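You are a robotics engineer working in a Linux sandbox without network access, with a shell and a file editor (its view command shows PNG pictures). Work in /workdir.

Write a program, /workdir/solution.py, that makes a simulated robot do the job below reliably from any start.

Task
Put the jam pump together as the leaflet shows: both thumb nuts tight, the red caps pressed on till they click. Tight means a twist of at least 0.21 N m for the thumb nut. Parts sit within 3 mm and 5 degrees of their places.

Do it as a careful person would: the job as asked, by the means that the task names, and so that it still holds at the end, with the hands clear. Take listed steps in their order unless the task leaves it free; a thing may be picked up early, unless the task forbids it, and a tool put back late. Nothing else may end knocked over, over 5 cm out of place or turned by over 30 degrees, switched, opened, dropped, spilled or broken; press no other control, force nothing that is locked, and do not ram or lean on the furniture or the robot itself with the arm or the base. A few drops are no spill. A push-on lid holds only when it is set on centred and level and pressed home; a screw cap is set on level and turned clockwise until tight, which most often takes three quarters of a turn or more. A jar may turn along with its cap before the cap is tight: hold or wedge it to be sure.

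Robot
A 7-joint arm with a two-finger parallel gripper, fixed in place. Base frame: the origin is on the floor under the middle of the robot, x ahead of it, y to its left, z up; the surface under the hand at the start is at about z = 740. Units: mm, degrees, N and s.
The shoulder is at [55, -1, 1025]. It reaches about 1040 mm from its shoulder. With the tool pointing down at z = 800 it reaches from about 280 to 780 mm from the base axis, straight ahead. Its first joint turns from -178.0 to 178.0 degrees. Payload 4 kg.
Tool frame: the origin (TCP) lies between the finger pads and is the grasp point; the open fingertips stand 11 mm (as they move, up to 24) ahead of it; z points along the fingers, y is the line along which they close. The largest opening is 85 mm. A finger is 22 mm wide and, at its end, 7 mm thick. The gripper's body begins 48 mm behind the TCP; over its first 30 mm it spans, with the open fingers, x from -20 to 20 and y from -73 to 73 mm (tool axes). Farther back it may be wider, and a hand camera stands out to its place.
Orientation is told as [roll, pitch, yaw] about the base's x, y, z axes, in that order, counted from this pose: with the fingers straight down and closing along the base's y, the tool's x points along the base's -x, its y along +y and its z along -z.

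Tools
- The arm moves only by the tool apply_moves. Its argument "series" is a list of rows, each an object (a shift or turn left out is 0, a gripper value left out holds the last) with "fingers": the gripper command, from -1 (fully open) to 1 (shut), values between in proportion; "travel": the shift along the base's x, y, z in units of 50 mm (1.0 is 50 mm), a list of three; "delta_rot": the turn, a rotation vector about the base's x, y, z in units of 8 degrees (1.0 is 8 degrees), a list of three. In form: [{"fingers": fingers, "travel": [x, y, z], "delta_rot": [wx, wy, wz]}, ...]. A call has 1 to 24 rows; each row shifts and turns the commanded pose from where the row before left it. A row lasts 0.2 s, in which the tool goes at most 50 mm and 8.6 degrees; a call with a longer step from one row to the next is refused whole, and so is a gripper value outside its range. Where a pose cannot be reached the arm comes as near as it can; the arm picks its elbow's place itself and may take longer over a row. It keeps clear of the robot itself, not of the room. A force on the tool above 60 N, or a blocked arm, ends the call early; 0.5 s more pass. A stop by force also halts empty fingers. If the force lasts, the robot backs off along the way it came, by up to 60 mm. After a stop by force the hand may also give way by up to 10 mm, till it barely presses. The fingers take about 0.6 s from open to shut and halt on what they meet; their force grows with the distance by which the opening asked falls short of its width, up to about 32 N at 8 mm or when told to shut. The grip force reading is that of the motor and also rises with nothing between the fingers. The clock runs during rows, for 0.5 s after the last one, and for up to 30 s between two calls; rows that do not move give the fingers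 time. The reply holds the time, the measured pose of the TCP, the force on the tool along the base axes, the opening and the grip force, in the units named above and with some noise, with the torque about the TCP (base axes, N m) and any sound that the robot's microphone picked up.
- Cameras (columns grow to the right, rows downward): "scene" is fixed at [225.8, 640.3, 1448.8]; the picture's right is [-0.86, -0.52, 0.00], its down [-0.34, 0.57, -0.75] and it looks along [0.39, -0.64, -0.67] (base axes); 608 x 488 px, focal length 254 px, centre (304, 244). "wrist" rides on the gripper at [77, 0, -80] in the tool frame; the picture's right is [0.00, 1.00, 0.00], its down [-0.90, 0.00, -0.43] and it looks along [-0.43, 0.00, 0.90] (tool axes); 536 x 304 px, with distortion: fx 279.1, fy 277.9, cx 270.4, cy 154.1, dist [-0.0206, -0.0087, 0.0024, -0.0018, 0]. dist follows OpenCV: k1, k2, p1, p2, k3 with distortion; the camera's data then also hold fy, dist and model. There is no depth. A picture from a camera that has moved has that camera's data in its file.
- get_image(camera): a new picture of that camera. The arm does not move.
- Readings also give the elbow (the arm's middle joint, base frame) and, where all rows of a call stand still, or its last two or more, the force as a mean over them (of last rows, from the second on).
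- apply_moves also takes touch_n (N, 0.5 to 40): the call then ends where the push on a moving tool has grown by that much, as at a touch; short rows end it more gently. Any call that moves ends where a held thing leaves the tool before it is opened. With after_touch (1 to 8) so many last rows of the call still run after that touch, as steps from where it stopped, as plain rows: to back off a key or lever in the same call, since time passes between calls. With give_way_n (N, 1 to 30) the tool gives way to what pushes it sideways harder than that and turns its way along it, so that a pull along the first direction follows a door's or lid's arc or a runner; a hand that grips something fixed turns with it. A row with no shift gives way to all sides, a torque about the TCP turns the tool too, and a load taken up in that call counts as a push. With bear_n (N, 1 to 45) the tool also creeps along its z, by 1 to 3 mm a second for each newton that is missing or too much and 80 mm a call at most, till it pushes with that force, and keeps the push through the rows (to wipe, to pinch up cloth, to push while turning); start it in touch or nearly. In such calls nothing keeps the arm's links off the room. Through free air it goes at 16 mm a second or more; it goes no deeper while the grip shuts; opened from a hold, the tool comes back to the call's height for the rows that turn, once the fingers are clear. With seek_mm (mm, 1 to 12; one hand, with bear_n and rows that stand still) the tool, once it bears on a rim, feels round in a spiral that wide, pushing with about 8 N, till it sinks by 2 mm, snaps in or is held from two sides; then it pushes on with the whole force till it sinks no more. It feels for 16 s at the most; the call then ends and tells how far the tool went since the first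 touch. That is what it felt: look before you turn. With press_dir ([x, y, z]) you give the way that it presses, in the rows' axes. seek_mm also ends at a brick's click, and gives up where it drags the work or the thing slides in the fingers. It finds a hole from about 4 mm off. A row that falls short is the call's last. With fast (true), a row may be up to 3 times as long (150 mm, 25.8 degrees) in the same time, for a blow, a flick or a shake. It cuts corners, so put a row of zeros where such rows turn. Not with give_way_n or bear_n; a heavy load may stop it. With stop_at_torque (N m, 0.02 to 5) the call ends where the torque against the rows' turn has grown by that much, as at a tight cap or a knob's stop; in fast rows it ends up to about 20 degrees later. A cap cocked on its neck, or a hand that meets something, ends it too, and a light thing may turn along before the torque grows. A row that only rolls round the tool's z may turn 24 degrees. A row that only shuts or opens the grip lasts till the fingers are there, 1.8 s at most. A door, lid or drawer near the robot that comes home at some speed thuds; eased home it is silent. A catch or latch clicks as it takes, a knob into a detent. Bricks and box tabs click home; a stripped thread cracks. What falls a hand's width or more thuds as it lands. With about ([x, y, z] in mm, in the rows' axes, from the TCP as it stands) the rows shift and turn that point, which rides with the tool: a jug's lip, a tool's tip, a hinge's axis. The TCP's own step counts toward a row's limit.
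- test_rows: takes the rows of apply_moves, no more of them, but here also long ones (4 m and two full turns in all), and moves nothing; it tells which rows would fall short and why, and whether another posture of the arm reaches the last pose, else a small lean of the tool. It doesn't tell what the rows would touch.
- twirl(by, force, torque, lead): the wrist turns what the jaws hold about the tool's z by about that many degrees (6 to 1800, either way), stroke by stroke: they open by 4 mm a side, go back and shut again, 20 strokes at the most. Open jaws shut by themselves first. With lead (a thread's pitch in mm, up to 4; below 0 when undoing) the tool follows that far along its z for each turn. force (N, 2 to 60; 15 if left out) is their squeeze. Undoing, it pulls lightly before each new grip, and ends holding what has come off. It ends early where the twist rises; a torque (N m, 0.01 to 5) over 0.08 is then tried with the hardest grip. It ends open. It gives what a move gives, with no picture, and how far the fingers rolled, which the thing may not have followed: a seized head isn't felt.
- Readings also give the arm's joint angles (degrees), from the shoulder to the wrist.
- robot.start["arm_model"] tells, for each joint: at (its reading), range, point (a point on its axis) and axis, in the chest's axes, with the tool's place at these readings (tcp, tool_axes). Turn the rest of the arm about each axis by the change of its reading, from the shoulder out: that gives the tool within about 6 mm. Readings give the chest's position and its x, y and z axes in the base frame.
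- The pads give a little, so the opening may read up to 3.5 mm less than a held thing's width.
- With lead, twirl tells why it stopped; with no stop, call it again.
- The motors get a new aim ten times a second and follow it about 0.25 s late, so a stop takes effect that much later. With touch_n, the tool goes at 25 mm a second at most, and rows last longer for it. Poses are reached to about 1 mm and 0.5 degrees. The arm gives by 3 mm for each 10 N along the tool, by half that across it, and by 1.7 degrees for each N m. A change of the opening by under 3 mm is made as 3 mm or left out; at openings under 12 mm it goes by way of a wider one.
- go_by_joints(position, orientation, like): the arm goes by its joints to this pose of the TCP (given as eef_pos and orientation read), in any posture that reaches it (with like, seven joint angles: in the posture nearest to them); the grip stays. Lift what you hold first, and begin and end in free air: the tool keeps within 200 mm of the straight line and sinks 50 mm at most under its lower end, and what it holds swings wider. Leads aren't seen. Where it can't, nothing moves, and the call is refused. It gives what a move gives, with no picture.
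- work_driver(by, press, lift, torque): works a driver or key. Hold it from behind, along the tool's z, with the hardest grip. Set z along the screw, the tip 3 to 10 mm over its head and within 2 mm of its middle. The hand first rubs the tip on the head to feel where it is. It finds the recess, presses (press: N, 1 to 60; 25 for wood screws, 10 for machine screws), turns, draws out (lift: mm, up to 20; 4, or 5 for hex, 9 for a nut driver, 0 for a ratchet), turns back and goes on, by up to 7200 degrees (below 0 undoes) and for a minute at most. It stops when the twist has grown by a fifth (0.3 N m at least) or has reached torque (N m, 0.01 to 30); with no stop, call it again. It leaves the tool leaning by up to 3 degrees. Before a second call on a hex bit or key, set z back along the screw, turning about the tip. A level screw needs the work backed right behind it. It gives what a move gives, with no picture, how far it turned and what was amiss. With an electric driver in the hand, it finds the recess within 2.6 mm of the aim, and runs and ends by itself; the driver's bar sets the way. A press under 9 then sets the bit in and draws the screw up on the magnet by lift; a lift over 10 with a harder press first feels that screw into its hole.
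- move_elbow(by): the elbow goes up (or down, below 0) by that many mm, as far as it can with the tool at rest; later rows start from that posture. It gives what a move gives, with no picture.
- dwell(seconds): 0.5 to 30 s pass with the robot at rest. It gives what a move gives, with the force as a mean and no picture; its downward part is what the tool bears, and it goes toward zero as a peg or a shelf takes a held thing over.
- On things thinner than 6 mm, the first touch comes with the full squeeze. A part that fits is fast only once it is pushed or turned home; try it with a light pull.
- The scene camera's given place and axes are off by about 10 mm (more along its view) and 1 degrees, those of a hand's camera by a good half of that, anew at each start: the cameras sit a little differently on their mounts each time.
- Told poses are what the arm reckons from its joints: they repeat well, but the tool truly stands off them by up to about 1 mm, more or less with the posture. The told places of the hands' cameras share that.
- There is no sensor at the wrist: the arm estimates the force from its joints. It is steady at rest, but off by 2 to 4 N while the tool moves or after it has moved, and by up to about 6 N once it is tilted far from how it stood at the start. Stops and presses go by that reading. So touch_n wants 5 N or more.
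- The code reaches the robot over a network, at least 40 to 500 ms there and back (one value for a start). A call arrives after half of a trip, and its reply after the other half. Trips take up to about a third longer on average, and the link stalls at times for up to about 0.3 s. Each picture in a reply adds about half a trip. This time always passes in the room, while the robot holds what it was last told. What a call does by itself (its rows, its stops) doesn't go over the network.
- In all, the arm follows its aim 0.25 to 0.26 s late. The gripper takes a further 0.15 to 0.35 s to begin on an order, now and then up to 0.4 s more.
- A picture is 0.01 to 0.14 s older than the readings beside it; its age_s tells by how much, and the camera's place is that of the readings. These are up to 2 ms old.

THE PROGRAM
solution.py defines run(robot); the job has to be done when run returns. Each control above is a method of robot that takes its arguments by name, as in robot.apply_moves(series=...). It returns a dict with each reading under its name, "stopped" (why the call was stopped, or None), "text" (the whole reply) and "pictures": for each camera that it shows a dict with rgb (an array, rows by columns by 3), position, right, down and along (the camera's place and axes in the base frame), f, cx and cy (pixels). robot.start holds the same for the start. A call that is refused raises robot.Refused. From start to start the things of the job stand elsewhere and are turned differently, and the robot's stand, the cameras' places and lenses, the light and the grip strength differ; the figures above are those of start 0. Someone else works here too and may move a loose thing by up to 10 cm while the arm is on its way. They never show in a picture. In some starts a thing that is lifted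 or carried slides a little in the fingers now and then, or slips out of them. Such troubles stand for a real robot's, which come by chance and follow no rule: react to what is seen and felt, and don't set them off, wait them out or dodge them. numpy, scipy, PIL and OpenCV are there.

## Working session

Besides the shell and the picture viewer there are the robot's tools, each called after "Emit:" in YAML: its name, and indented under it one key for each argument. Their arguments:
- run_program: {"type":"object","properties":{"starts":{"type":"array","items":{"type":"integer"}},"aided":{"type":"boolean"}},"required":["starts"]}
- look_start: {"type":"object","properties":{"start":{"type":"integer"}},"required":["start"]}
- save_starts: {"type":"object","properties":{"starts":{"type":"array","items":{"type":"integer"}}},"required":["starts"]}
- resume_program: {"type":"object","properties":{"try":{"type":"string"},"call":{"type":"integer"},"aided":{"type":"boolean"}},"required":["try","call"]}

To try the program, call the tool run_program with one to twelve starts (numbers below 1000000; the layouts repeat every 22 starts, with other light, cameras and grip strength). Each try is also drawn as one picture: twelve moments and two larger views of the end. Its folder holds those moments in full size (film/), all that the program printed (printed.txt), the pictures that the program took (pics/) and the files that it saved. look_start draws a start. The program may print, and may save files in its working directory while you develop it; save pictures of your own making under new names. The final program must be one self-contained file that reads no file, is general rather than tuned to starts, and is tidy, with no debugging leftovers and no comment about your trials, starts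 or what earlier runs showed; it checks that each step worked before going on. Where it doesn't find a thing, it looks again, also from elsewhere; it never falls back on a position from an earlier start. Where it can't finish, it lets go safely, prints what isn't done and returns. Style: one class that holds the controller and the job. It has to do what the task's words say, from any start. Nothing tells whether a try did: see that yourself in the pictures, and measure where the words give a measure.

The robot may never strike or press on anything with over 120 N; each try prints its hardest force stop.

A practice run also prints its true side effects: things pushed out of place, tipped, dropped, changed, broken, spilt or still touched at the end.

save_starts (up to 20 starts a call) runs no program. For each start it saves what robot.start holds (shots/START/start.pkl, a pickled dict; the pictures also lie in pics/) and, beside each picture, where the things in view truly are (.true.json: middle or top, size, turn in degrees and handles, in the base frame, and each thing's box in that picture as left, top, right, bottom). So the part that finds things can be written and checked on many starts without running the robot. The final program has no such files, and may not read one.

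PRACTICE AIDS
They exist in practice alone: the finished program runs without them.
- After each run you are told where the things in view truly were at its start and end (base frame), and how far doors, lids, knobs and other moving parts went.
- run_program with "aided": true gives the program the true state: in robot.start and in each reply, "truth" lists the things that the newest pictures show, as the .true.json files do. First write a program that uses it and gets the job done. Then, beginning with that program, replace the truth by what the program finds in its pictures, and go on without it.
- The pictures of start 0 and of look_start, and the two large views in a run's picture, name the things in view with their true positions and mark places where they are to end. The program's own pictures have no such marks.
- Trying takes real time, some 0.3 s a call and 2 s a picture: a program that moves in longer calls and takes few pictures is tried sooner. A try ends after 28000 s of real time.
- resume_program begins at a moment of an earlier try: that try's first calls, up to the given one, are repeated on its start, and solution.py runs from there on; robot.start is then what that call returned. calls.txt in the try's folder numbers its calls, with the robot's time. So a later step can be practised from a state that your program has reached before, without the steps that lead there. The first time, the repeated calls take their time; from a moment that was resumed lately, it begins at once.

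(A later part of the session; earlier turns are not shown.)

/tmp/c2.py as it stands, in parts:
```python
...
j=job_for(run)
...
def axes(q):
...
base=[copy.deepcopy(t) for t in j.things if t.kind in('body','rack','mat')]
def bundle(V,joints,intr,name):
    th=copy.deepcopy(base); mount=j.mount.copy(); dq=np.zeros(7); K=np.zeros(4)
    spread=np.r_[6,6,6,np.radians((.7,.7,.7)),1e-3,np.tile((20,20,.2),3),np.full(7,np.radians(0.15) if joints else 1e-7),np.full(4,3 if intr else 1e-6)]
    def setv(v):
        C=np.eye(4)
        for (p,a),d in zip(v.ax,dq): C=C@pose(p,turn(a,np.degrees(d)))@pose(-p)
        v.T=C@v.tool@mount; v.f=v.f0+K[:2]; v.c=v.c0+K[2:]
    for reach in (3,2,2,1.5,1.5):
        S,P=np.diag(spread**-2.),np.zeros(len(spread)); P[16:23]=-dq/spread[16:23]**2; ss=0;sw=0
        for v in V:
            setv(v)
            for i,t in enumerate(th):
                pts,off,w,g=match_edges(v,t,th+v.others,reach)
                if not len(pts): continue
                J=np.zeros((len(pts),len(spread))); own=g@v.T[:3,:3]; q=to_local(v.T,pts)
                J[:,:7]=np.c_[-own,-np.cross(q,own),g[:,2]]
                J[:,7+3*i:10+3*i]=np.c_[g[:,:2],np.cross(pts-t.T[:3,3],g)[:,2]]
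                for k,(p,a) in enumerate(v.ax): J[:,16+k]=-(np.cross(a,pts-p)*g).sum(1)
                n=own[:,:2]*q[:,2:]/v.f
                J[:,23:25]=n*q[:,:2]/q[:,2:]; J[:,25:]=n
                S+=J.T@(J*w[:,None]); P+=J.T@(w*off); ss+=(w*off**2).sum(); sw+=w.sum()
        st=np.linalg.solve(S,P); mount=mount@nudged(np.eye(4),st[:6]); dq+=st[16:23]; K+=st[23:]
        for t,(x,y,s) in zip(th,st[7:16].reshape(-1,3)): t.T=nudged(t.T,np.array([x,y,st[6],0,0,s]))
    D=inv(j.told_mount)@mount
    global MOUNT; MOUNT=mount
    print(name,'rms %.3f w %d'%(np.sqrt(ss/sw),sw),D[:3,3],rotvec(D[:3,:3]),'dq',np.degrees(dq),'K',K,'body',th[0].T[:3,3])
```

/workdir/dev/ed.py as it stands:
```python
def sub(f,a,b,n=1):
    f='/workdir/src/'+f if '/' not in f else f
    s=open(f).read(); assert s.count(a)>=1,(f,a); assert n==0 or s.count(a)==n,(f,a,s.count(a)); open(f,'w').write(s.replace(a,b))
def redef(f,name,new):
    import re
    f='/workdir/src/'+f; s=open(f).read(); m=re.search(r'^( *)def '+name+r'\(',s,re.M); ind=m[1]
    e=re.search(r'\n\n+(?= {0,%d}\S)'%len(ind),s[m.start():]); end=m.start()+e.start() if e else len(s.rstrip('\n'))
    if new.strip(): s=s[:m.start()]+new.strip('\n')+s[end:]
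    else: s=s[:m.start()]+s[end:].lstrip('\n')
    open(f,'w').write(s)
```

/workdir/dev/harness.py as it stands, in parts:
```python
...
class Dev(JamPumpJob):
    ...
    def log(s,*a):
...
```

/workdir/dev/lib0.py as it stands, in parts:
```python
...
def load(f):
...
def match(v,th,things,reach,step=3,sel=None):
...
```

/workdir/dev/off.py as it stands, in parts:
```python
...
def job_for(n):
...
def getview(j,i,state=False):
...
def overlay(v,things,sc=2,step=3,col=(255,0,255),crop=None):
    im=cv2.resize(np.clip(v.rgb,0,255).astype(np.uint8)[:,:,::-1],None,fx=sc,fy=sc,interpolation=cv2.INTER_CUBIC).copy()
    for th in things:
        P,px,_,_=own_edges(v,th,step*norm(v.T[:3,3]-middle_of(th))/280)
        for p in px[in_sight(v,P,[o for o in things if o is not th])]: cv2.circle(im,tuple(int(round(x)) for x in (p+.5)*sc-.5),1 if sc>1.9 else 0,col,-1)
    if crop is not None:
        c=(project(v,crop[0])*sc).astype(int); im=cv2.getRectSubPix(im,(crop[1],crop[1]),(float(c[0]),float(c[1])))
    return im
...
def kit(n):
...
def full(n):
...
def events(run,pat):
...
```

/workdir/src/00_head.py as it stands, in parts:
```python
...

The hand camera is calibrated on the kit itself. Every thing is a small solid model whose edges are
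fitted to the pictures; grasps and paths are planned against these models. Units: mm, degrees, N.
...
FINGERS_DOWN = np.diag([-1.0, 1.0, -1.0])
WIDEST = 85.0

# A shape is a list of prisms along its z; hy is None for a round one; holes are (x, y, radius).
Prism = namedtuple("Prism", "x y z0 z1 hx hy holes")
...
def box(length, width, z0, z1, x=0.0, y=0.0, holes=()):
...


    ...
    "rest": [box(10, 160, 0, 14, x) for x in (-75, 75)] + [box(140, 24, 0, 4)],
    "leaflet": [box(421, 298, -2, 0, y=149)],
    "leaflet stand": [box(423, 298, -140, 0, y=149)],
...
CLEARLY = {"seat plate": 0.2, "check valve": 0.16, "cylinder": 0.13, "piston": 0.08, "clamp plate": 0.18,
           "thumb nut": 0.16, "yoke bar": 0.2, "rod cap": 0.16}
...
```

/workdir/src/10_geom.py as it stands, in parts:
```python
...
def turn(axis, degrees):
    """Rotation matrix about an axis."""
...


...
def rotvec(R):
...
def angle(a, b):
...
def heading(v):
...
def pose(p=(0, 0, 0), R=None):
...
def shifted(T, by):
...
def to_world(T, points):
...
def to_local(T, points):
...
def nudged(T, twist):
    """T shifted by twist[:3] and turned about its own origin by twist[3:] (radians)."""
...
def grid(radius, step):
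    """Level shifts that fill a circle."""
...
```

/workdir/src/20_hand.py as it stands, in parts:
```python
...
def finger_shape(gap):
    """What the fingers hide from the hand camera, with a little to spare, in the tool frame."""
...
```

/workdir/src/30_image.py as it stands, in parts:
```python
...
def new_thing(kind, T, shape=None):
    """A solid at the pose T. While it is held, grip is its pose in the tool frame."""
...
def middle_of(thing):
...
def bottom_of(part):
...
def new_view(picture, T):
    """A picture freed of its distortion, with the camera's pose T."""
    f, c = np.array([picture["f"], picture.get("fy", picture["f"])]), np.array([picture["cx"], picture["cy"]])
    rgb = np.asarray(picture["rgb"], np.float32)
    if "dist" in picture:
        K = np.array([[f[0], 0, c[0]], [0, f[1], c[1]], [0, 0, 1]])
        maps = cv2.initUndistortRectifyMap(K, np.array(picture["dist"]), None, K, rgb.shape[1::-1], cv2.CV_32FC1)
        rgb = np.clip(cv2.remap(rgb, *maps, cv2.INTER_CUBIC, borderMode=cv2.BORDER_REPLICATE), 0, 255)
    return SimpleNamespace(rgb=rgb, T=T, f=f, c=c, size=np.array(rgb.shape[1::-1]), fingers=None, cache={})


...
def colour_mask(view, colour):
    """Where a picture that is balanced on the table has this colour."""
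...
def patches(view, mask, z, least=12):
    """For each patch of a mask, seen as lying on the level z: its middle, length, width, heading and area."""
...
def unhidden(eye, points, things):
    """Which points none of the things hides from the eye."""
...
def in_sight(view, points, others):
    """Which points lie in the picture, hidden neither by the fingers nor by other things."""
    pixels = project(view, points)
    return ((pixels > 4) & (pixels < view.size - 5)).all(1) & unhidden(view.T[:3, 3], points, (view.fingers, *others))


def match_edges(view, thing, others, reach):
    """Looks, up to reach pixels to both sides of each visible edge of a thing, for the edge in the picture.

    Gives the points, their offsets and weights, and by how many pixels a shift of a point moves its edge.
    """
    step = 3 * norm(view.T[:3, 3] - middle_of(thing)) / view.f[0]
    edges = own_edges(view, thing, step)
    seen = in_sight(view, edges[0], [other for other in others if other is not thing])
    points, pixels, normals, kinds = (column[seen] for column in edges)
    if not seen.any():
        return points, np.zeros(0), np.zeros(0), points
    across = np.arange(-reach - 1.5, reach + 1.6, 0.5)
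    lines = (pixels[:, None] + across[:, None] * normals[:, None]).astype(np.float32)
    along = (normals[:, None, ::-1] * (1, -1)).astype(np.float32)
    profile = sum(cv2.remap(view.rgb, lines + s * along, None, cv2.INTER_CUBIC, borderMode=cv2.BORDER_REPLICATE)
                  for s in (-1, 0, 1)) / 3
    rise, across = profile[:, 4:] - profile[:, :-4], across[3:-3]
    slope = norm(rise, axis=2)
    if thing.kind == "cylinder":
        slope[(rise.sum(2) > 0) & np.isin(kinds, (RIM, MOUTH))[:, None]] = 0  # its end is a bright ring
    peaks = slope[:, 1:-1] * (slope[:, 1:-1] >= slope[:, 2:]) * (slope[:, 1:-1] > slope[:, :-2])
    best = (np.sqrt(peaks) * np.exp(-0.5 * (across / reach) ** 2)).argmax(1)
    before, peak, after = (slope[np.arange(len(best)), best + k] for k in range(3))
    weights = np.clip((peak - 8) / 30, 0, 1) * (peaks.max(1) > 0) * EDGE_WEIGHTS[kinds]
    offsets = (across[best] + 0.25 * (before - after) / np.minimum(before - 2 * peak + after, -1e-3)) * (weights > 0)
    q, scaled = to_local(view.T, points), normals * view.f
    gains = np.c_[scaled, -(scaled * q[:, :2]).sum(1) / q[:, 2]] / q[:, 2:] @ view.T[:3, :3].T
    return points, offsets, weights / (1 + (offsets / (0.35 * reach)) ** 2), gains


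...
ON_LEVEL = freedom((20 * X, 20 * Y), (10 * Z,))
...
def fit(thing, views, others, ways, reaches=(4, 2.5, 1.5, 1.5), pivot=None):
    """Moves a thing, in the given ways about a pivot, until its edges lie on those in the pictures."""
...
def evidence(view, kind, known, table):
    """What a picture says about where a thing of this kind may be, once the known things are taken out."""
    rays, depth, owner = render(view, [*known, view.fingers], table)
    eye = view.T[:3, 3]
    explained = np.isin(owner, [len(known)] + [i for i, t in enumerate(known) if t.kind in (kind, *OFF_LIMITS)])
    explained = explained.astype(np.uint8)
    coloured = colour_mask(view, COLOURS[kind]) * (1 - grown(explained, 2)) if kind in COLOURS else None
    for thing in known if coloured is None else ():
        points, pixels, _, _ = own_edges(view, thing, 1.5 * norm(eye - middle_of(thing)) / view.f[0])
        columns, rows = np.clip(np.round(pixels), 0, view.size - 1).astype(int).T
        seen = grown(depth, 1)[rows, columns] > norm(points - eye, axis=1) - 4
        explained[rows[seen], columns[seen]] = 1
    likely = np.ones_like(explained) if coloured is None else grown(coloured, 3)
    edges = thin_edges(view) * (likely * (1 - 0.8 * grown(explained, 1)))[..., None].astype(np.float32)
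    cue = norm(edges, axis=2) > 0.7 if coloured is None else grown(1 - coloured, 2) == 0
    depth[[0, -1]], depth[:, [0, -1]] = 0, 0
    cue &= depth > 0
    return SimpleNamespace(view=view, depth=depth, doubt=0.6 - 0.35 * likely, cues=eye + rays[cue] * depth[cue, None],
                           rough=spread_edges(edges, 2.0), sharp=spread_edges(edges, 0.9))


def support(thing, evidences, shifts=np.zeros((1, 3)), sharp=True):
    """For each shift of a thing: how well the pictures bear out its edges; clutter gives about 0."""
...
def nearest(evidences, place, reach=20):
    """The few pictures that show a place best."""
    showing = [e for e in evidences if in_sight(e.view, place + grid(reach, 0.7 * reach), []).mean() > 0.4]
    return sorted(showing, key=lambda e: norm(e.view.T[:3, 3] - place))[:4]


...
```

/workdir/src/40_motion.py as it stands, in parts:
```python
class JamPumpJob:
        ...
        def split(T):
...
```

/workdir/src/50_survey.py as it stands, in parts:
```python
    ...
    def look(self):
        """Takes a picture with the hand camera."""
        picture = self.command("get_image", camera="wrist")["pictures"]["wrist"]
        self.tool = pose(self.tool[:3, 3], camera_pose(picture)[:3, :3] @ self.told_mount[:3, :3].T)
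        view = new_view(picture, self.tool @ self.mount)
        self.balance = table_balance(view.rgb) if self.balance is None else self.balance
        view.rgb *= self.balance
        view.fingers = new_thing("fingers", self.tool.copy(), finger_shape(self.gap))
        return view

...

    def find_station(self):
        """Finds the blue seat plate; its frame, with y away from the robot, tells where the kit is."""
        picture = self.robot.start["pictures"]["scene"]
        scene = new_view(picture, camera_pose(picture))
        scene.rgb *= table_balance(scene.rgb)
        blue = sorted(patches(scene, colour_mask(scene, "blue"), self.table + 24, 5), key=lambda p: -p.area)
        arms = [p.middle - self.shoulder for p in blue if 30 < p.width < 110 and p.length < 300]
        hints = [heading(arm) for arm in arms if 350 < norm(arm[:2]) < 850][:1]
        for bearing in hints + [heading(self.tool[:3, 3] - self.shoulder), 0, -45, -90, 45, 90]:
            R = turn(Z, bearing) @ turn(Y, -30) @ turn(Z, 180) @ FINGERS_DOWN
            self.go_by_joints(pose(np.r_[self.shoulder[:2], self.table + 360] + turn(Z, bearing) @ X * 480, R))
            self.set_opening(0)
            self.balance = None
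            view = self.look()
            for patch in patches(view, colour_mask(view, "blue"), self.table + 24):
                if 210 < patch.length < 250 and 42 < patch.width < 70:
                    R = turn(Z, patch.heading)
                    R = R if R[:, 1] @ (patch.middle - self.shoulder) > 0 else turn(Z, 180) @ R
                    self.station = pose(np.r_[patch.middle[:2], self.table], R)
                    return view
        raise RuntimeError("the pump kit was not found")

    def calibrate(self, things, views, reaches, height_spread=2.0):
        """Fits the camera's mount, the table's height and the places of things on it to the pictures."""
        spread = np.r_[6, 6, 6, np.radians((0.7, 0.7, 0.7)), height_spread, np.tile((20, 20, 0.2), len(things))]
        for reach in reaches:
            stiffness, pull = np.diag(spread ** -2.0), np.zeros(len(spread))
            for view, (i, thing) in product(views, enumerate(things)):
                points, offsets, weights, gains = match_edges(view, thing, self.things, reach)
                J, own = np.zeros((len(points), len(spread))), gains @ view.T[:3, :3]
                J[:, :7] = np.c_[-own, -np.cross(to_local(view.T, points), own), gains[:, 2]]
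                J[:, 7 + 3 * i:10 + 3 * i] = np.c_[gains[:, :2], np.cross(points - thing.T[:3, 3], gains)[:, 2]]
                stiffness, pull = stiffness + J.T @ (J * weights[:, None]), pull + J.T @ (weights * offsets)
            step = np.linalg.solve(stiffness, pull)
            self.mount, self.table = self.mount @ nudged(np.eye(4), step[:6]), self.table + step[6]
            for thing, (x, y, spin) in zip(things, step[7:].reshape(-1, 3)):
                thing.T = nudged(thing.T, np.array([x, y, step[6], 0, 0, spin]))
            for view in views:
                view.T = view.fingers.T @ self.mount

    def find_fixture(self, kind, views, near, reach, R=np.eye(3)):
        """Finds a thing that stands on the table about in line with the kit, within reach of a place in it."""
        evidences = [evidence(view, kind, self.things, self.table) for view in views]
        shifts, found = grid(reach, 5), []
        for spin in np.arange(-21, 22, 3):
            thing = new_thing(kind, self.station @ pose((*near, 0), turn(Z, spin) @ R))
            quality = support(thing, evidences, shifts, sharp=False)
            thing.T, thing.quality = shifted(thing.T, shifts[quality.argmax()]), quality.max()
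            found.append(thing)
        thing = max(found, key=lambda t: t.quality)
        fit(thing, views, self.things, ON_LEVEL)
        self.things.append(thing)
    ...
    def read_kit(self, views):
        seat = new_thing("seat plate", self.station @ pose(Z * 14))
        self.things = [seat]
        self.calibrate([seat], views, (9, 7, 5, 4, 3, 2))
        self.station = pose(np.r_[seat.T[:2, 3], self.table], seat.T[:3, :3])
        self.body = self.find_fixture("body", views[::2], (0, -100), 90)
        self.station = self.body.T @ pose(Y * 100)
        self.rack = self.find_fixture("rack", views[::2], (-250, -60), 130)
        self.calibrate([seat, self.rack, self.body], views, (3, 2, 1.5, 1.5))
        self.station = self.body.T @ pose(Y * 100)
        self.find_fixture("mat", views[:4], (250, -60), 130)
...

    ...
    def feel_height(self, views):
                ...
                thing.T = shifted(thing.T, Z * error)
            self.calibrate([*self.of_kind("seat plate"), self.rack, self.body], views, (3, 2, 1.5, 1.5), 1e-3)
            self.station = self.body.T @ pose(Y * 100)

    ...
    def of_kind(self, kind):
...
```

View /tmp/a.png

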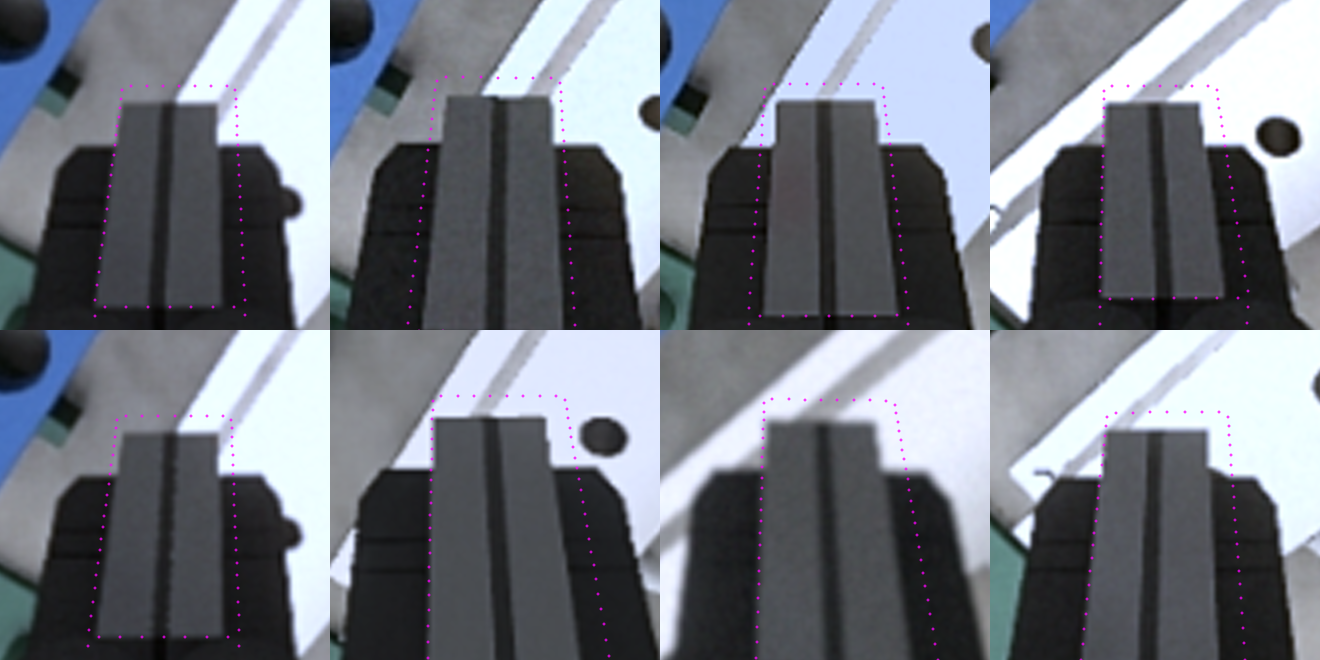

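```bash
cd /workdir && cp /tmp/c2.py /tmp/c3.py && cat >> /tmp/c3.py <<'E'
bundle(V[:9],0,0,'9    '); m9=MOUNT
bundle(V,1,0,'all j'); 
j.mount=MOUNT; bundle(V,1,0,'all j')
for v in V: v.cache={}; v.others=None; v.fingers=None
pickle.dump((V[:9],m9,MOUNT),open(f'/tmp/m_{run}.pkl','wb'))
E
for p in "014_start2 014_start0" "014_start10 014_start18" "013_start5 013_start3" "013_start7 013_start0"; do set -- $p; python3 /tmp/c3.py $1 > /tmp/o1 & python3 /tmp/c3.py $2 > /tmp/o2; wait; done
cat > /tmp/c4.py <<'E'
exec(open('/workdir/dev/off.py').read())
for xf,z0,z1 in ((11,-13.5,20.5),(9.5,-11.8,22.8)):
 print(xf)
 for f in sorted(glob.glob('/tmp/m_*.pkl')):
  V,m9,m=pickle.load(open(f,'rb')); s=''
  for M in (m9,m):
    R=[]
    for v in V:
        v.T=v.tool@M; v.fingers=new_thing('x',pose((0,0,-999)),[box(1,1,0,1)])
        pads=new_thing('pads',v.tool.copy(),[box(2*xf,11.4,z0,z1)])
        P,off,w,g=match_edges(v,pads,[],4); P=to_local(v.tool,P); g=g@v.tool[:3,:3]
        r=[]
        for sel,k in ((P[:,2]>z1-.01,2),((P[:,2]<z0+.01)&(P[:,0]>xf-.01),2),((P[:,1]>5.69)&(P[:,2]>z0+1),1),((P[:,1]<-5.69)&(P[:,2]>z0+1),1)):
            r.append(np.median((P[:,k]+off/g[:,k])[sel]))
        R.append(r)
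    R=np.median(R,0); s+=' | tip %.2f root %.2f mid %.2f w %.2f'%(R[0],R[1],(R[2]+R[3])/2,R[2]-R[3])
  print(f[7:-4].ljust(12),s)
E
python3 /tmp/c4.py 2>&1 | grep -v Warn
```

```text
11
013_start0    | tip 21.48 root -12.76 mid -0.06 w 11.52 | tip 20.96 root -13.23 mid -0.10 w 11.48
013_start3    | tip 20.85 root -13.08 mid -0.51 w 11.40 | tip 20.34 root -13.52 mid 0.03 w 11.34
013_start5    | tip 20.42 root -13.53 mid 0.09 w 11.29 | tip 20.52 root -13.46 mid -0.04 w 11.31
013_start7    | tip 21.19 root -12.93 mid -0.66 w 11.45 | tip 21.27 root -12.79 mid -0.10 w 11.44
014_start0    | tip 20.78 root -13.40 mid -0.25 w 11.47 | tip 20.87 root -13.18 mid 0.00 w 11.44
014_start10   | tip 20.55 root -13.51 mid -0.07 w 11.38 | tip 20.68 root -13.27 mid -0.36 w 11.33
014_start18   | tip 20.43 root -13.54 mid -0.65 w 11.60 | tip 20.88 root -12.99 mid -0.20 w 11.59
014_start2    | tip 20.12 root -13.50 mid -0.86 w 11.05 | tip 21.02 root -12.99 mid -0.10 w 11.31
9.5
013_start0    | tip 23.81 root -11.13 mid -0.14 w 11.76 | tip 23.31 root -11.60 mid -0.20 w 11.72
013_start3    | tip 23.10 root -11.59 mid -0.53 w 11.65 | tip 22.60 root -12.02 mid 0.01 w 11.59
013_start5    | tip 22.80 root -11.90 mid 0.11 w 11.55 | tip 22.90 root -11.84 mid -0.02 w 11.56
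013_start7    | tip 23.62 root -11.23 mid -0.57 w 11.70 | tip 23.70 root -11.10 mid -0.01 w 11.69
014_start0    | tip 23.14 root -11.76 mid -0.34 w 11.71 | tip 23.22 root -11.55 mid -0.09 w 11.68
014_start10   | tip 22.75 root -12.12 mid 0.01 w 11.65 | tip 22.87 root -11.86 mid -0.27 w 11.59
014_start18   | tip 22.78 root -12.03 mid -0.54 w 11.89 | tip 23.22 root -11.47 mid -0.09 w 11.87
014_start2    | tip 22.56 root -11.80 mid -0.93 w 11.29 | tip 23.19 root -11.53 mid -0.15 w 11.56
```

```bash
cd /workdir && cp /tmp/c2.py /tmp/c5.py && python3 - <<'E'
s=open('/tmp/c5.py').read()
s=s.replace("def bundle(V,joints,intr,name):","def bundle(V,joints,intr,name,pw=0):")
s=s.replace("        st=np.linalg.solve(S,P)","""            if pw and v.i<9:
                keep=v.fingers; v.fingers=new_thing('x',pose((0,0,-999)),[box(1,1,0,1)]); v.T=v.tool@mount
                pts,off,w,g=match_edges(v,new_thing('pads',v.tool,[box(22,11.4,-13.2,20.8)]),[],reach); v.fingers=keep; w=w*pw*(to_local(v.tool,pts)[:,0]>10.9)
                J=np.zeros((len(pts),len(spread))); own=g@v.T[:3,:3]; J[:,:6]=np.c_[-own,-np.cross(to_local(v.T,pts),own)]
                S+=J.T@(J*w[:,None]); P+=J.T@(w*off)
        st=np.linalg.solve(S,P)""")
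s=s.replace("global MOUNT; MOUNT=mount","global MOUNT,DQ; MOUNT=mount; DQ=dq; print(evaluate(mount,0*dq),evaluate(mount,dq) if joints else '')")
s=s.replace(",'dq',np.degrees(dq),'K',K,'body',th[0].T[:3,3]","")
s+='''
EV=[]
for n,p,l in events(run,'SEEN'):
    vs=[]
    for i in (n-3,n-2,n-1):
        v=getview(j,i); v.ax=axes(j.reply['joint angles']); v.tool=v.fingers.T.copy(); vs.append(v)
    st=pickle.load(open(f'{j.dir}/p{n-1:03d}.pkl','rb'))['state']
    for t in st['things']: t.shape=[Prism(*p) for p in t.shape]
    part=min((t for t in st['things'] if t.kind in CLEARLY and not t.fitted),key=lambda t:norm(middle_of(t)-to_world(v.tool,Z*60)))
    if angle(part.T[:3,2],Z)<12 and part.kind!='yoke bar':
        b=bottom_of(part)-j.table; b=min((0,6,14),key=lambda x:abs(x-b+1.5)); part.T=pose(np.r_[middle_of(part)[:2],j.table+b],turn(Z,heading(part.T[:3,0]))); EV.append((vs,part,[t for t in st['things'] if t is not part]))
EV=EV[::max(1,len(EV)//12)]
def evaluate(mount,dq):
    out=[]
    for vs,part,oth in EV:
        for v in vs:
            C=np.eye(4)
            for (p,a),d in zip(v.ax,dq): C=C@pose(p,turn(a,np.degrees(d)))@pose(-p)
            v.T=C@v.tool@mount
        t=new_thing(part.kind,part.T.copy()); fit(t,vs[:2],oth,ON_LEVEL); P=[]
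        for v in vs:
            u=new_thing(t.kind,t.T.copy()); fit(u,[v],oth,ON_LEVEL); P.append(u.T[:3,3])
        out.append((norm(P[0]-P[1]),norm(P[2]-t.T[:3,3])))
    return np.r_[np.median(out,0),np.max(out,0)]
print(evaluate(j.mount,np.zeros(7)),'as run')
bundle(V[:9],0,0,'9 p ',1);bundle(V[:9],1,0,'9 jp',1);bundle(V,0,0,'all p',1);bundle(V,1,0,'all jp',1)
'''
open('/tmp/c5.py','w').write(s)
E
for p in "014_start2 014_start0" "013_start7 014_start18"; do set -- $p; python3 /tmp/c5.py $1 > /tmp/o1 & python3 /tmp/c5.py $2 > /tmp/o2; wait; echo $1; sed 's/  */ /g' /tmp/o1; echo $2; sed 's/  */ /g' /tmp/o2; done
```

```text
014_start2
[2.22 1.42 3.46 2.95] as run
[1.65 1.68 2.58 2.89] 
9 p rms 0.436 w 3709 [ 3.59 -1.11 -2.88] [-0.09 0.02 0.48]
[1.28 1.25 2.35 2.47] [2.09 1.46 3.19 2.78]
9 jp rms 0.419 w 3844 [ 3.44 -1.65 -2.18] [-0.11 0.11 0.42]
[1.16 1.1 2.54 2.43] 
all p rms 0.507 w 11067 [ 3.49 -1.87 -2.73] [-0.14 0.03 0.4 ]
[0.86 0.93 2.74 1.99] [1.12 1.12 2.31 2. ]
all jp rms 0.492 w 11603 [ 3.47 -2.12 -2.2 ] [-0.14 0.08 0.46]
014_start0
[0.61 0.44 1.27 1.7 ] as run
[0.63 0.47 1.42 1.62] 
9 p rms 0.401 w 3433 [ 4.31 -0.66 -11.29] [-0.36 -0.13 0.06]
[0.58 0.44 1.29 1.66] [0.54 0.46 0.91 1.98]
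9 jp rms 0.398 w 3490 [ 4.37 -0.67 -11.16] [-0.38 -0.15 0.08]
[0.53 0.39 1.12 1.72] 
all p rms 0.469 w 9549 [ 4.28 -0.63 -11.04] [-0.39 -0.12 0.03]
[0.47 0.38 1.08 1.74] [0.63 0.4 1.01 1.78]
all jp rms 0.465 w 9626 [ 4.31 -0.68 -10.98] [-0.41 -0.13 0.05]
013_start7
[0.66 0.42 1.05 0.93] as run
[0.39 0.36 1.26 0.95] 
9 p rms 0.411 w 3679 [ -4.32 2.35 -12.18] [-0.46 0.47 0.06]
[0.42 0.39 1.35 1.09] [0.42 0.39 1.42 0.98]
9 jp rms 0.398 w 3784 [ -4.05 2.24 -12.32] [-0.5 0.37 0.21]
[0.46 0.45 0.94 0.83] 
all p rms 0.477 w 12891 [ -4.46 2.26 -12.52] [-0.46 0.49 0.06]
[0.46 0.41 1.45 1.11] [0.44 0.31 1.27 1.01]
all jp rms 0.461 w 13336 [ -3.94 2.13 -12.19] [-0.51 0.32 0.34]
014_start18Traceback (most recent call last):
  File "/tmp/c5.py", line 57, in <module>
    for n,p,l in events(run,'SEEN'):
                 ~~~~~~^^^^^^^^^^^^
  File "<string>", line 55, in events
ValueError: could not convert string to float: '16.7,'
```

```bash
cd /workdir && python3 - <<'E'
exec(open('dev/ed.py').read())
sub('00_head.py','''    "leaflet": [box''','''    "shut pads": [box(22, 11.4, -13.2, 20.8)],
    "leaflet": [box''')
sub('30_image.py','''    return ((pixels > 4) & (pixels < view.size - 5)).all(1) & unhidden(view.T[:3, 3], points, (view.fingers, *others))''',
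'''    return ((pixels > 4) & (pixels < view.size - 5)).all(1) & unhidden(view.T[:3, 3], points, others)''')
sub('30_image.py','"""Which points lie in the picture, hidden neither by the fingers nor by other things."""','"""Which points lie in the picture and are not hidden by other things."""')
sub('30_image.py','''    seen = in_sight(view, edges[0], [other for other in others if other is not thing])
''','''    hiding = [] if thing.kind == "shut pads" else [view.fingers, *(other for other in others if other is not thing)]
    seen = in_sight(view, edges[0], hiding)
''')
sub('30_image.py','''    showing = [e for e in evidences if in_sight(e.view, place + grid(reach, 0.7 * reach), []).mean() > 0.4]
''','''    points = place + grid(reach, 0.7 * reach)
    showing = [e for e in evidences if in_sight(e.view, points, [e.view.fingers]).mean() > 0.4]
''')
redef('50_survey.py','calibrate','''
    def calibrate(self, things, views, reaches, height_spread=2.0):
        """Fits the camera's mount, the table's height and the places of things on it to pictures that also
        show the shut pads. The arm's own error, a small shift in each picture, is left open.
        """
        spread = np.r_[6, 6, 6, np.radians((0.7, 0.7, 0.7)), height_spread, np.tile((20, 20, 0.2), len(things))]
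        first, errors = len(spread), np.zeros((len(views), 3))
        spread = np.r_[spread, np.full(errors.size, ARM_ERROR)]
        for reach in reaches:
            stiffness, pull = np.diag(spread ** -2.0), np.r_[np.zeros(first), -errors.ravel()] / spread ** 2
            for (k, view), (i, thing) in product(enumerate(views), enumerate([*things, None])):
                seen = thing or new_thing("shut pads", view.T @ inv(self.mount))
                points, offsets, weights, gains = match_edges(view, seen, self.things, reach)
                J, own = np.zeros((len(points), len(spread))), gains @ view.T[:3, :3]
                J[:, :6] = np.c_[-own, -np.cross(to_local(view.T, points), own)]
                if thing:
                    J[:, 6], J[:, first + 3 * k:first + 3 * k + 3] = gains[:, 2], -gains
                    J[:, 7 + 3 * i:10 + 3 * i] = np.c_[gains[:, :2], np.cross(points - thing.T[:3, 3], gains)[:, 2]]
                elif len(things) == 1:
                    continue
                stiffness, pull = stiffness + J.T @ (J * weights[:, None]), pull + J.T @ (weights * offsets)
            step = np.linalg.solve(stiffness, pull)
            self.mount, self.table = self.mount @ nudged(np.eye(4), step[:6]), self.table + step[6]
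            errors += step[first:].reshape(-1, 3)
            for thing, (x, y, spin) in zip(things, step[7:first].reshape(-1, 3)):
                thing.T = nudged(thing.T, np.array([x, y, step[6], 0, 0, spin]))
            for view, error in zip(views, errors):
                view.T = shifted(view.fingers.T @ self.mount, error)
''')
sub('00_head.py','WIDEST = 85.0\n','WIDEST = 85.0\nARM_ERROR = 0.2\n')
E
cat > /tmp/c6.py <<'E'
exec(open('/workdir/dev/off.py').read())
run=sys.argv[1]
j=job_for(run); getview(j,10,True); table=j.table; m0=j.mount.copy()
EV=[]
for l in open(j.dir+'/log.txt'):
    m=re.match(r'\[\d+ \d+s p(\d+)\] SEEN',l)
    if not m: continue
    n=int(m[1]); vs=[getview(j,i) for i in (n-3,n-2,n-1)]; v=vs[-1]
    st=pickle.load(open(f'{j.dir}/p{n-1:03d}.pkl','rb'))['state']
    for t in st['things']: t.shape=[Prism(*p) for p in t.shape]
    part=min((t for t in st['things'] if t.kind in CLEARLY and not t.fitted),key=lambda t:norm(middle_of(t)-to_world(v.fingers.T,Z*60)))
    if angle(part.T[:3,2],Z)<12 and part.kind!='yoke bar':
        b=bottom_of(part)-j.table; b=min((0,6,14),key=lambda x:abs(x-b+1.5)); part.T=pose(np.r_[middle_of(part)[:2],j.table+b],turn(Z,heading(part.T[:3,0]))); EV.append((vs,part,[t for t in st['things'] if t is not part]))
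EV=EV[::max(1,len(EV)//14)]
FIX=('body','rack','mat','rest')
def align(view,oth,prior):
    fx=[t for t in j.things if t.kind in FIX]; oth=[t for t in oth if t.kind not in FIX]+fx; err=np.zeros(3); T=view.T
    for reach in (3,2,1.5):
        _,offsets,weights,gains=map(np.concatenate,zip(*(match_edges(view,t,oth,reach) for t in fx)))
        err+=np.linalg.solve(np.eye(3)/prior**2+gains.T@(gains*weights[:,None]),-gains.T@(weights*offsets)-err/prior**2); view.T=shifted(T,err)
def evaluate(mount,prior=0):
    out=[]
    for vs,part,oth in EV:
        for v in vs:
            v.T=v.fingers.T@mount
            if prior: align(v,oth+[part],prior)
        t=new_thing(part.kind,part.T.copy()); fit(t,vs[:2],oth,ON_LEVEL); P=[]
        for v in vs:
            u=new_thing(t.kind,t.T.copy()); fit(u,[v],oth,ON_LEVEL); P.append(u.T[:3,3])
        out.append((norm(P[0]-P[1]),norm(P[2]-t.T[:3,3])))
    return np.r_[np.median(out,0),np.max(out,0)]
print(run,evaluate(m0),'as run')
st0=pickle.load(open(f'{j.dir}/p008.pkl','rb'))['state']['station']
for ARM_ERROR in (0.001,0.1,0.2,0.5):
    j.mount=j.told_mount.copy(); j.table=740.; j.station=st0
    V=[getview(j,i) for i in range(9)]; j.read_kit(V)
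    e=table-j.table; j.table=table
    for t in j.things: t.T=shifted(t.T,Z*e)
    j.calibrate([*j.of_kind("seat plate"), j.rack, j.body], V, (3, 2, 1.5, 1.5), 1e-3)
    D=inv(j.told_mount)@j.mount
    print(ARM_ERROR,'e %.1f'%e,D[:3,3],rotvec(D[:3,:3]),evaluate(j.mount),evaluate(j.mount,0.2))
E
for p in "014_start2 014_start0" "013_start7 014_start18"; do set -- $p; python3 /tmp/c6.py $1 > /tmp/o1 & python3 /tmp/c6.py $2 > /tmp/o2; wait; sed 's/  */ /g' /tmp/o1 /tmp/o2; done
```

```text
014_start2 [2.22 1.42 3.46 2.95] as run
0.001 e 1.6 [ 3.67 -3.11 -2.41] [-0.27 0.02 0.46] [0.75 0.85 3.14 1.57] [0.34 0.61 3.09 1.93]
0.1 e 1.2 [ 3.66 -3.18 -2.61] [-0.25 0.04 0.47] [0.9 1. 3.34 1.38] [0.44 0.55 3.31 1.16]
0.2 e 1.0 [ 3.69 -3.17 -2.67] [-0.22 0.03 0.46] [1.05 0.98 3.3 1.45] [0.55 0.57 3.34 1.2 ]
0.5 e 1.2 [ 3.72 -3.14 -2.65] [-0.19 0.01 0.45] [1.12 1.03 3.28 1.5 ] [0.64 0.6 3.27 1.44]
014_start0 [0.61 0.44 1.27 1.7 ] as run
0.001 e 0.1 [ 4.32 -0.68 -11.3 ] [-0.37 -0.13 0.05] [0.6 0.46 1.39 1.64] [0.58 0.39 1.07 2.14]
0.1 e 0.1 [ 4.32 -0.67 -11.3 ] [-0.37 -0.13 0.05] [0.59 0.45 1.39 1.64] [0.57 0.4 1.06 2.07]
0.2 e 0.2 [ 4.33 -0.64 -11.31] [-0.36 -0.13 0.05] [0.64 0.46 1.43 1.62] [0.55 0.41 1.08 2.01]
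0.5 e 0.4 [ 4.37 -0.56 -11.31] [-0.32 -0.15 0.06] [0.77 0.51 1.48 1.56] [0.57 0.46 1.17 2.06]
013_start7 [0.66 0.42 1.05 0.93] as run
0.001 e -0.3 [ -4.27 2.34 -12.14] [-0.48 0.45 0.07] [0.39 0.34 1.29 1.01] [0.36 0.29 0.81 0.81]
0.1 e -0.3 [ -4.27 2.37 -12.17] [-0.47 0.46 0.07] [0.39 0.33 1.3 0.99] [0.35 0.29 0.83 0.82]
0.2 e -0.2 [ -4.26 2.38 -12.29] [-0.45 0.45 0.07] [0.41 0.37 1.22 0.95] [0.33 0.33 0.82 0.81]
0.5 e 0.1 [ -4.19 2.4 -12.48] [-0.42 0.42 0.08] [0.41 0.4 1.06 0.88] [0.35 0.37 0.84 0.77]
014_start18 [0.57 0.3 1.03 1.11] as run
0.001 e -0.0 [-3.83 1.47 6.16] [-0.84 -0.24 -0.73] [0.36 0.28 0.86 0.96] [0.47 0.34 0.85 1.26]
0.1 e 0.0 [-3.84 1.5 6.18] [-0.82 -0.23 -0.73] [0.4 0.3 0.97 0.99] [0.5 0.45 0.98 1.29]
0.2 e 0.1 [-3.82 1.57 6.25] [-0.8 -0.23 -0.72] [0.44 0.32 1.03 0.99] [0.52 0.5 1.02 1.17]
0.5 e 0.4 [-3.74 1.68 6.4 ] [-0.76 -0.27 -0.71] [0.5 0.33 1.02 0.93] [0.45 0.48 0.93 1.18]
```

```bash
cd /workdir && python3 - <<'E'
exec(open('dev/ed.py').read())
sub('00_head.py','ARM_ERROR = 0.2\n','')
redef('50_survey.py','calibrate','''
    def calibrate(self, things, views, reaches=(4, 3, 3, 2, 2, 1.5), height_spread=2.0, pads=True):
        """Fits the camera's mount, the table's height and the places of things on it to the pictures.
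        Once the mount is roughly known, the shut pads in the pictures pin it down near the TCP.
        """
        spread = np.r_[6, 6, 6, np.radians((0.7, 0.7, 0.7)), height_spread, np.tile((20, 20, 0.2), len(things))]
        for reach in reaches:
            stiffness, pull = np.diag(spread ** -2.0), np.zeros(len(spread))
            for view in views:
                for i, thing in enumerate(things + [new_thing("shut pads", view.fingers.T)] * pads):
                    points, offsets, weights, gains = match_edges(view, thing, self.things, reach)
                    J, own = np.zeros((len(points), len(spread))), gains @ view.T[:3, :3]
                    J[:, :6] = np.c_[-own, -np.cross(to_local(view.T, points), own)]
                    if i < len(things):
                        spins = np.cross(points - thing.T[:3, 3], gains)[:, 2]
                        J[:, 6], J[:, 7 + 3 * i:10 + 3 * i] = gains[:, 2], np.c_[gains[:, :2], spins]
                    stiffness, pull = stiffness + J.T @ (J * weights[:, None]), pull + J.T @ (weights * offsets)
            step = np.linalg.solve(stiffness, pull)
            self.mount, self.table = self.mount @ nudged(np.eye(4), step[:6]), self.table + step[6]
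            for thing, (x, y, spin) in zip(things, step[7:].reshape(-1, 3)):
                thing.T = nudged(thing.T, np.array([x, y, step[6], 0, 0, spin]))
            for view in views:
                view.T = view.fingers.T @ self.mount
''')
sub('50_survey.py','self.calibrate([seat], views, (9, 7, 5, 4, 3, 2))','self.calibrate([seat], views, (9, 7, 5, 4, 3, 2), pads=False)')
sub('50_survey.py','self.calibrate([seat, self.rack, self.body], views, (3, 2, 1.5, 1.5))','self.calibrate([seat, self.rack, self.body], views)')
sub('50_survey.py','views, (3, 2, 1.5, 1.5), 1e-3)','views, height_spread=1e-3)')
E
cat > /tmp/c7.py <<'E'
exec(open('/workdir/dev/off.py').read())
for run in sys.argv[1].split(','):
    run=int(run) if run.isdigit() else run
    j=job_for(run); j.station=pickle.load(open(f'{j.dir}/p008.pkl','rb'))['state']['station'] if isinstance(run,str) else pickle.load(open('/tmp/kit.pkl','rb'))[run]['things'][0].T@pose((1,2,-14))
    V=[getview(j,i) for i in range(9)]
    cal=j.calibrate; out=[]
    def c(*a,**k):
        cal(*a,**k); D=inv(j.told_mount)@j.mount; out.append(np.r_[D[:3,3],j.table-740])
    j.calibrate=c
    j.read_kit(V)
    th=[*j.of_kind("seat plate"), j.rack, j.body]
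    j.calibrate(th,V); j.calibrate(th,V)
    P,off,w,g=match_edges(V[3],new_thing('shut pads',V[3].fingers.T),[],3)
    print(run,out[-1],'d',*[(o-out[-1]).round(1) for o in out[:-1]],'pads %.2f'%np.median(np.abs(off[w>0])))
E
cat dev/par.sh; dev/par.sh /tmp/c7.py 014_start2,0,1,2,3,4,5,6,7,8,9,10 11,12,13,14,15,16,17,18,19,20,21 | sed 's/  */ /g'
```

```text
#!/bin/bash
export OMP_NUM_THREADS=1 OPENBLAS_NUM_THREADS=1
timeout 570 python3 -u $1 "$2" > /tmp/o1 2>&1 & timeout 570 python3 -u $1 "$3" > /tmp/o2 2>&1; wait; cat /tmp/o1 /tmp/o2
014_start2 [ 3.66 -2.7 -1.47 -2.11] d [-1.7 -0.8 0.6 -0.5] [-0. 0. 0. 0.] [-0. 0. 0. 0.] pads 0.22
0 [ 4.18 -0.53 -10.56 -0.79] d [-0.6 1.8 -1. 0.6] [-0. -0. -0. 0.] [-0. -0. -0. 0.] pads 0.12
1 [ 2.78 -4.68 -9.93 -0.78] d [ 1.2 2.2 -1.9 1.3] [ 0. -0. -0. -0.] [0. 0. 0. 0.] pads 0.17
2 [ 3.7 -3.03 -1.84 -1.15] d [-0.4 1.4 -0.9 1. ] [-0. -0. -0.1 0. ] [-0. 0. -0. 0.] pads 0.16
3 [ 0.17 -1.38 -0.19 -0.33] d [-0. 0.3 -0.3 0.1] [-0. -0. -0. 0.] [ 0. 0. 0. -0.] pads 0.09
4 [ -2.75 -14.9 0.2 -4.5 ] d [ 0.4 3. 5.6 -4.3] [-0.5 0.6 1.2 -0.5] [-0.3 0. 0.1 0. ] pads 1.98
5 [-0.66 1.73 -5.12 -0.78] d [ 0.7 0.4 -0.6 0.6] [-0. -0. -0. 0.] [-0. 0. -0. -0.] pads 0.09
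6 [-0.48 -1.52 -0.04 -0.82] d [ 0.7 1.8 -1.3 0.7] [-0. -0. -0. 0.] [-0. -0. -0. 0.] pads 0.07
7 [ -4.32 2.25 -12.29 -0.45] d [ 0.2 1.7 -1.3 0.6] [-0. -0. -0. -0.] [-0. -0. -0. 0.] pads 0.08
8 [-7.8 -6.14 -3.4 -0.51] d [ 0.3 2.1 -1.5 0.9] [ 0. 0.4 -0.3 0.3] [-0. -0. -0. 0.] pads 0.30
9 [-1.43 -0.04 0.39 -0.46] d [ 0.9 0.2 -0.2 -0. ] [-0. -0. -0. 0.] [-0. 0. -0. 0.] pads 0.11
10 [-4.56 -1.98 7.18 0.2 ] d [ 0.4 -2.5 1.2 -1.1] [-0. -1.1 0.8 -0.8] [ 0. -0. 0. -0.] pads 0.10
11 [-4.99 13.17 -8.32 11.36] d [ 0.9 2.6 2.6 -6.7] [ 0.1 0.7 2.9 -5.4] [ 0. 0.4 1.6 -2.4] pads 0.54
12 [-3.62 0.3 -4.98 -0.79] d [ 0.2 1.3 -1.1 0.7] [-0. -0. -0. -0.] [ 0. -0. -0. -0.] pads 0.18
13 [-2.1 -2.31 -4.11 -0.26] d [ 0.8 0.5 -0.8 -0.6] [ 0. -0.1 -0. -0.2] [-0. -0. -0. -0.] pads 0.13
14 [-0.64 -4.32 -8.45 -0.34] d [ 0.3 -0.2 -0.3 -0.9] [-0. -0. -0. 0.] [-0. 0. -0. 0.] pads 0.13
15 [-1.82 0.8 -4.8 -1.1 ] d [ 0.6 0.6 -0.5 0.7] [-0. -0. -0. 0.] [-0. -0. -0. 0.] pads 0.11
16 [ 0.26 5.41 -3.86 -0.34] d [ 0.7 0.6 -0.5 -0.1] [-0. -0. -0. 0.] [-0. -0. -0. 0.] pads 0.25
17 [-1.04 -0.95 12.08 -0.62] d [ 0.7 -0.7 -0. -0.2] [-0. -0. -0. 0.] [-0. -0. -0. 0.] pads 0.09
18 [-3.77 1.58 6.36 -0.48] d [ 0. 0.2 -0.4 0.3] [-0. -0. -0. 0.] [-0. 0. 0. -0.] pads 0.31
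19 [ 1.35 0.62 11.09 -0.56] d [ 1. 1.8 -1.6 1. ] [-0. -0. -0.1 0. ] [-0. -0. -0. 0.] pads 0.08
20 [ 1.53 0.37 9.06 -0.49] d [-1. 0.2 -0.5 -0.3] [-0. -0. -0. 0.] [-0. 0. 0. -0.] pads 0.13
21 [ 2.17 -3.64 4.62 -0.43] d [-0.5 0.3 -0.7 0.1] [-0. -0. -0. 0.] [ 0. -0. -0. 0.] pads 0.12
```

```bash
cd /workdir && python3 - <<'E'
exec(open('dev/ed.py').read())
sub('30_image.py','size=np.array(rgb.shape[1::-1]), fingers=None, cache={})','size=np.array(rgb.shape[1::-1]), tool=None, fingers=[], cache={})')
sub('30_image.py','''    hiding = [] if thing.kind == "shut pads" else [view.fingers, *(other for other in others if other is not thing)]
''','''    hiding = [] if thing.kind == "shut pads" else [other for other in (*view.fingers, *others) if other is not thing]
''')
sub('30_image.py','[e.view.fingers]','e.view.fingers')
sub('30_image.py','[*known, view.fingers]','[*known, *view.fingers]')
sub('50_survey.py','''        view.fingers = new_thing("fingers", self.tool.copy(), finger_shape(self.gap))
''','''        view.tool, view.fingers = self.tool, [new_thing("fingers", self.tool, finger_shape(self.gap))]
''')
sub('50_survey.py','view.fingers.T','view.tool',0)
sub('50_survey.py','''    def find_station(self):''','''    def find_pads(self, view):
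        """A first estimate of the camera's mount, from where the shut pads show in a picture."""
        bare = SimpleNamespace(**{**vars(view), "T": view.tool @ self.told_mount, "fingers": []})
        pads = new_thing("shut pads", view.tool)
        shifts = np.vstack([grid(24, 1) + Z * z for z in range(-27, 28, 3)])
        quality = support(pads, [evidence(bare, pads.kind, [], self.table)], shifts @ view.tool[:3, :3].T, False)
        self.mount = shifted(self.told_mount, -shifts[np.argmax(quality - 0.002 * norm(shifts, axis=1))])
        view.T = view.tool @ self.mount

    def find_station(self):''')
sub('50_survey.py','''            view = self.look()
            for patch''','''            view = self.look()
            self.find_pads(view)
            for patch''')
sub('/workdir/dev/off.py','in_sight(v,P,[o for o in things if o is not th])','in_sight(v,P,v.fingers+[o for o in things if o is not th])')
s=open('/tmp/c7.py').read()
s=s.replace(s[s.index("; j.station=pickle"):s.index("\n    V=[get")],"")
s=s.replace("    cal=j.calibrate; out=[]","""    t=time.time(); j.find_pads(V[0]); t=time.time()-t
    for v in V: v.T=v.tool@j.mount
    patch=[p for p in patches(V[0], colour_mask(V[0], "blue"), j.table + 24) if 210 < p.length < 250 and 42 < p.width < 70][0]
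    R = turn(Z, patch.heading); R = R if R[:, 1] @ (patch.middle - j.shoulder) > 0 else turn(Z, 180) @ R
    j.station = pose(np.r_[patch.middle[:2], j.table], R)
    cal=j.calibrate; out=[np.r_[(inv(j.told_mount)@j.mount)[:3,3],0]]""")
s=s.replace("j.calibrate(th,V); j.calibrate(th,V)","j.calibrate(th,V)").replace("'pads %.2f'%np.median(np.abs(off[w>0]))","'pads %.2f'%np.median(np.abs(off[w>0])),'%d %d'%(patch.length,patch.width),np.array([t.quality for t in j.things[1:5]]).round(1)")
open('/tmp/c7.py','w').write(s)
E
dev/par.sh /tmp/c7.py 014_start2,0,1,2,3,4,5,6,7,8,9,10 11,12,13,14,15,16,17,18,19,20,21 | sed 's/  */ /g'
```

```text
Traceback (most recent call last):
 File "/tmp/c7.py", line 18, in <module>
 P,off,w,g=match_edges(V[3],new_thing('shut pads',V[3].fingers.T),[],3)
 ^^^^^^^^^^^^^^
AttributeError: 'list' object has no attribute 'T'
Traceback (most recent call last):
 File "/tmp/c7.py", line 18, in <module>
 P,off,w,g=match_edges(V[3],new_thing('shut pads',V[3].fingers.T),[],3)
 ^^^^^^^^^^^^^^
AttributeError: 'list' object has no attribute 'T'
```

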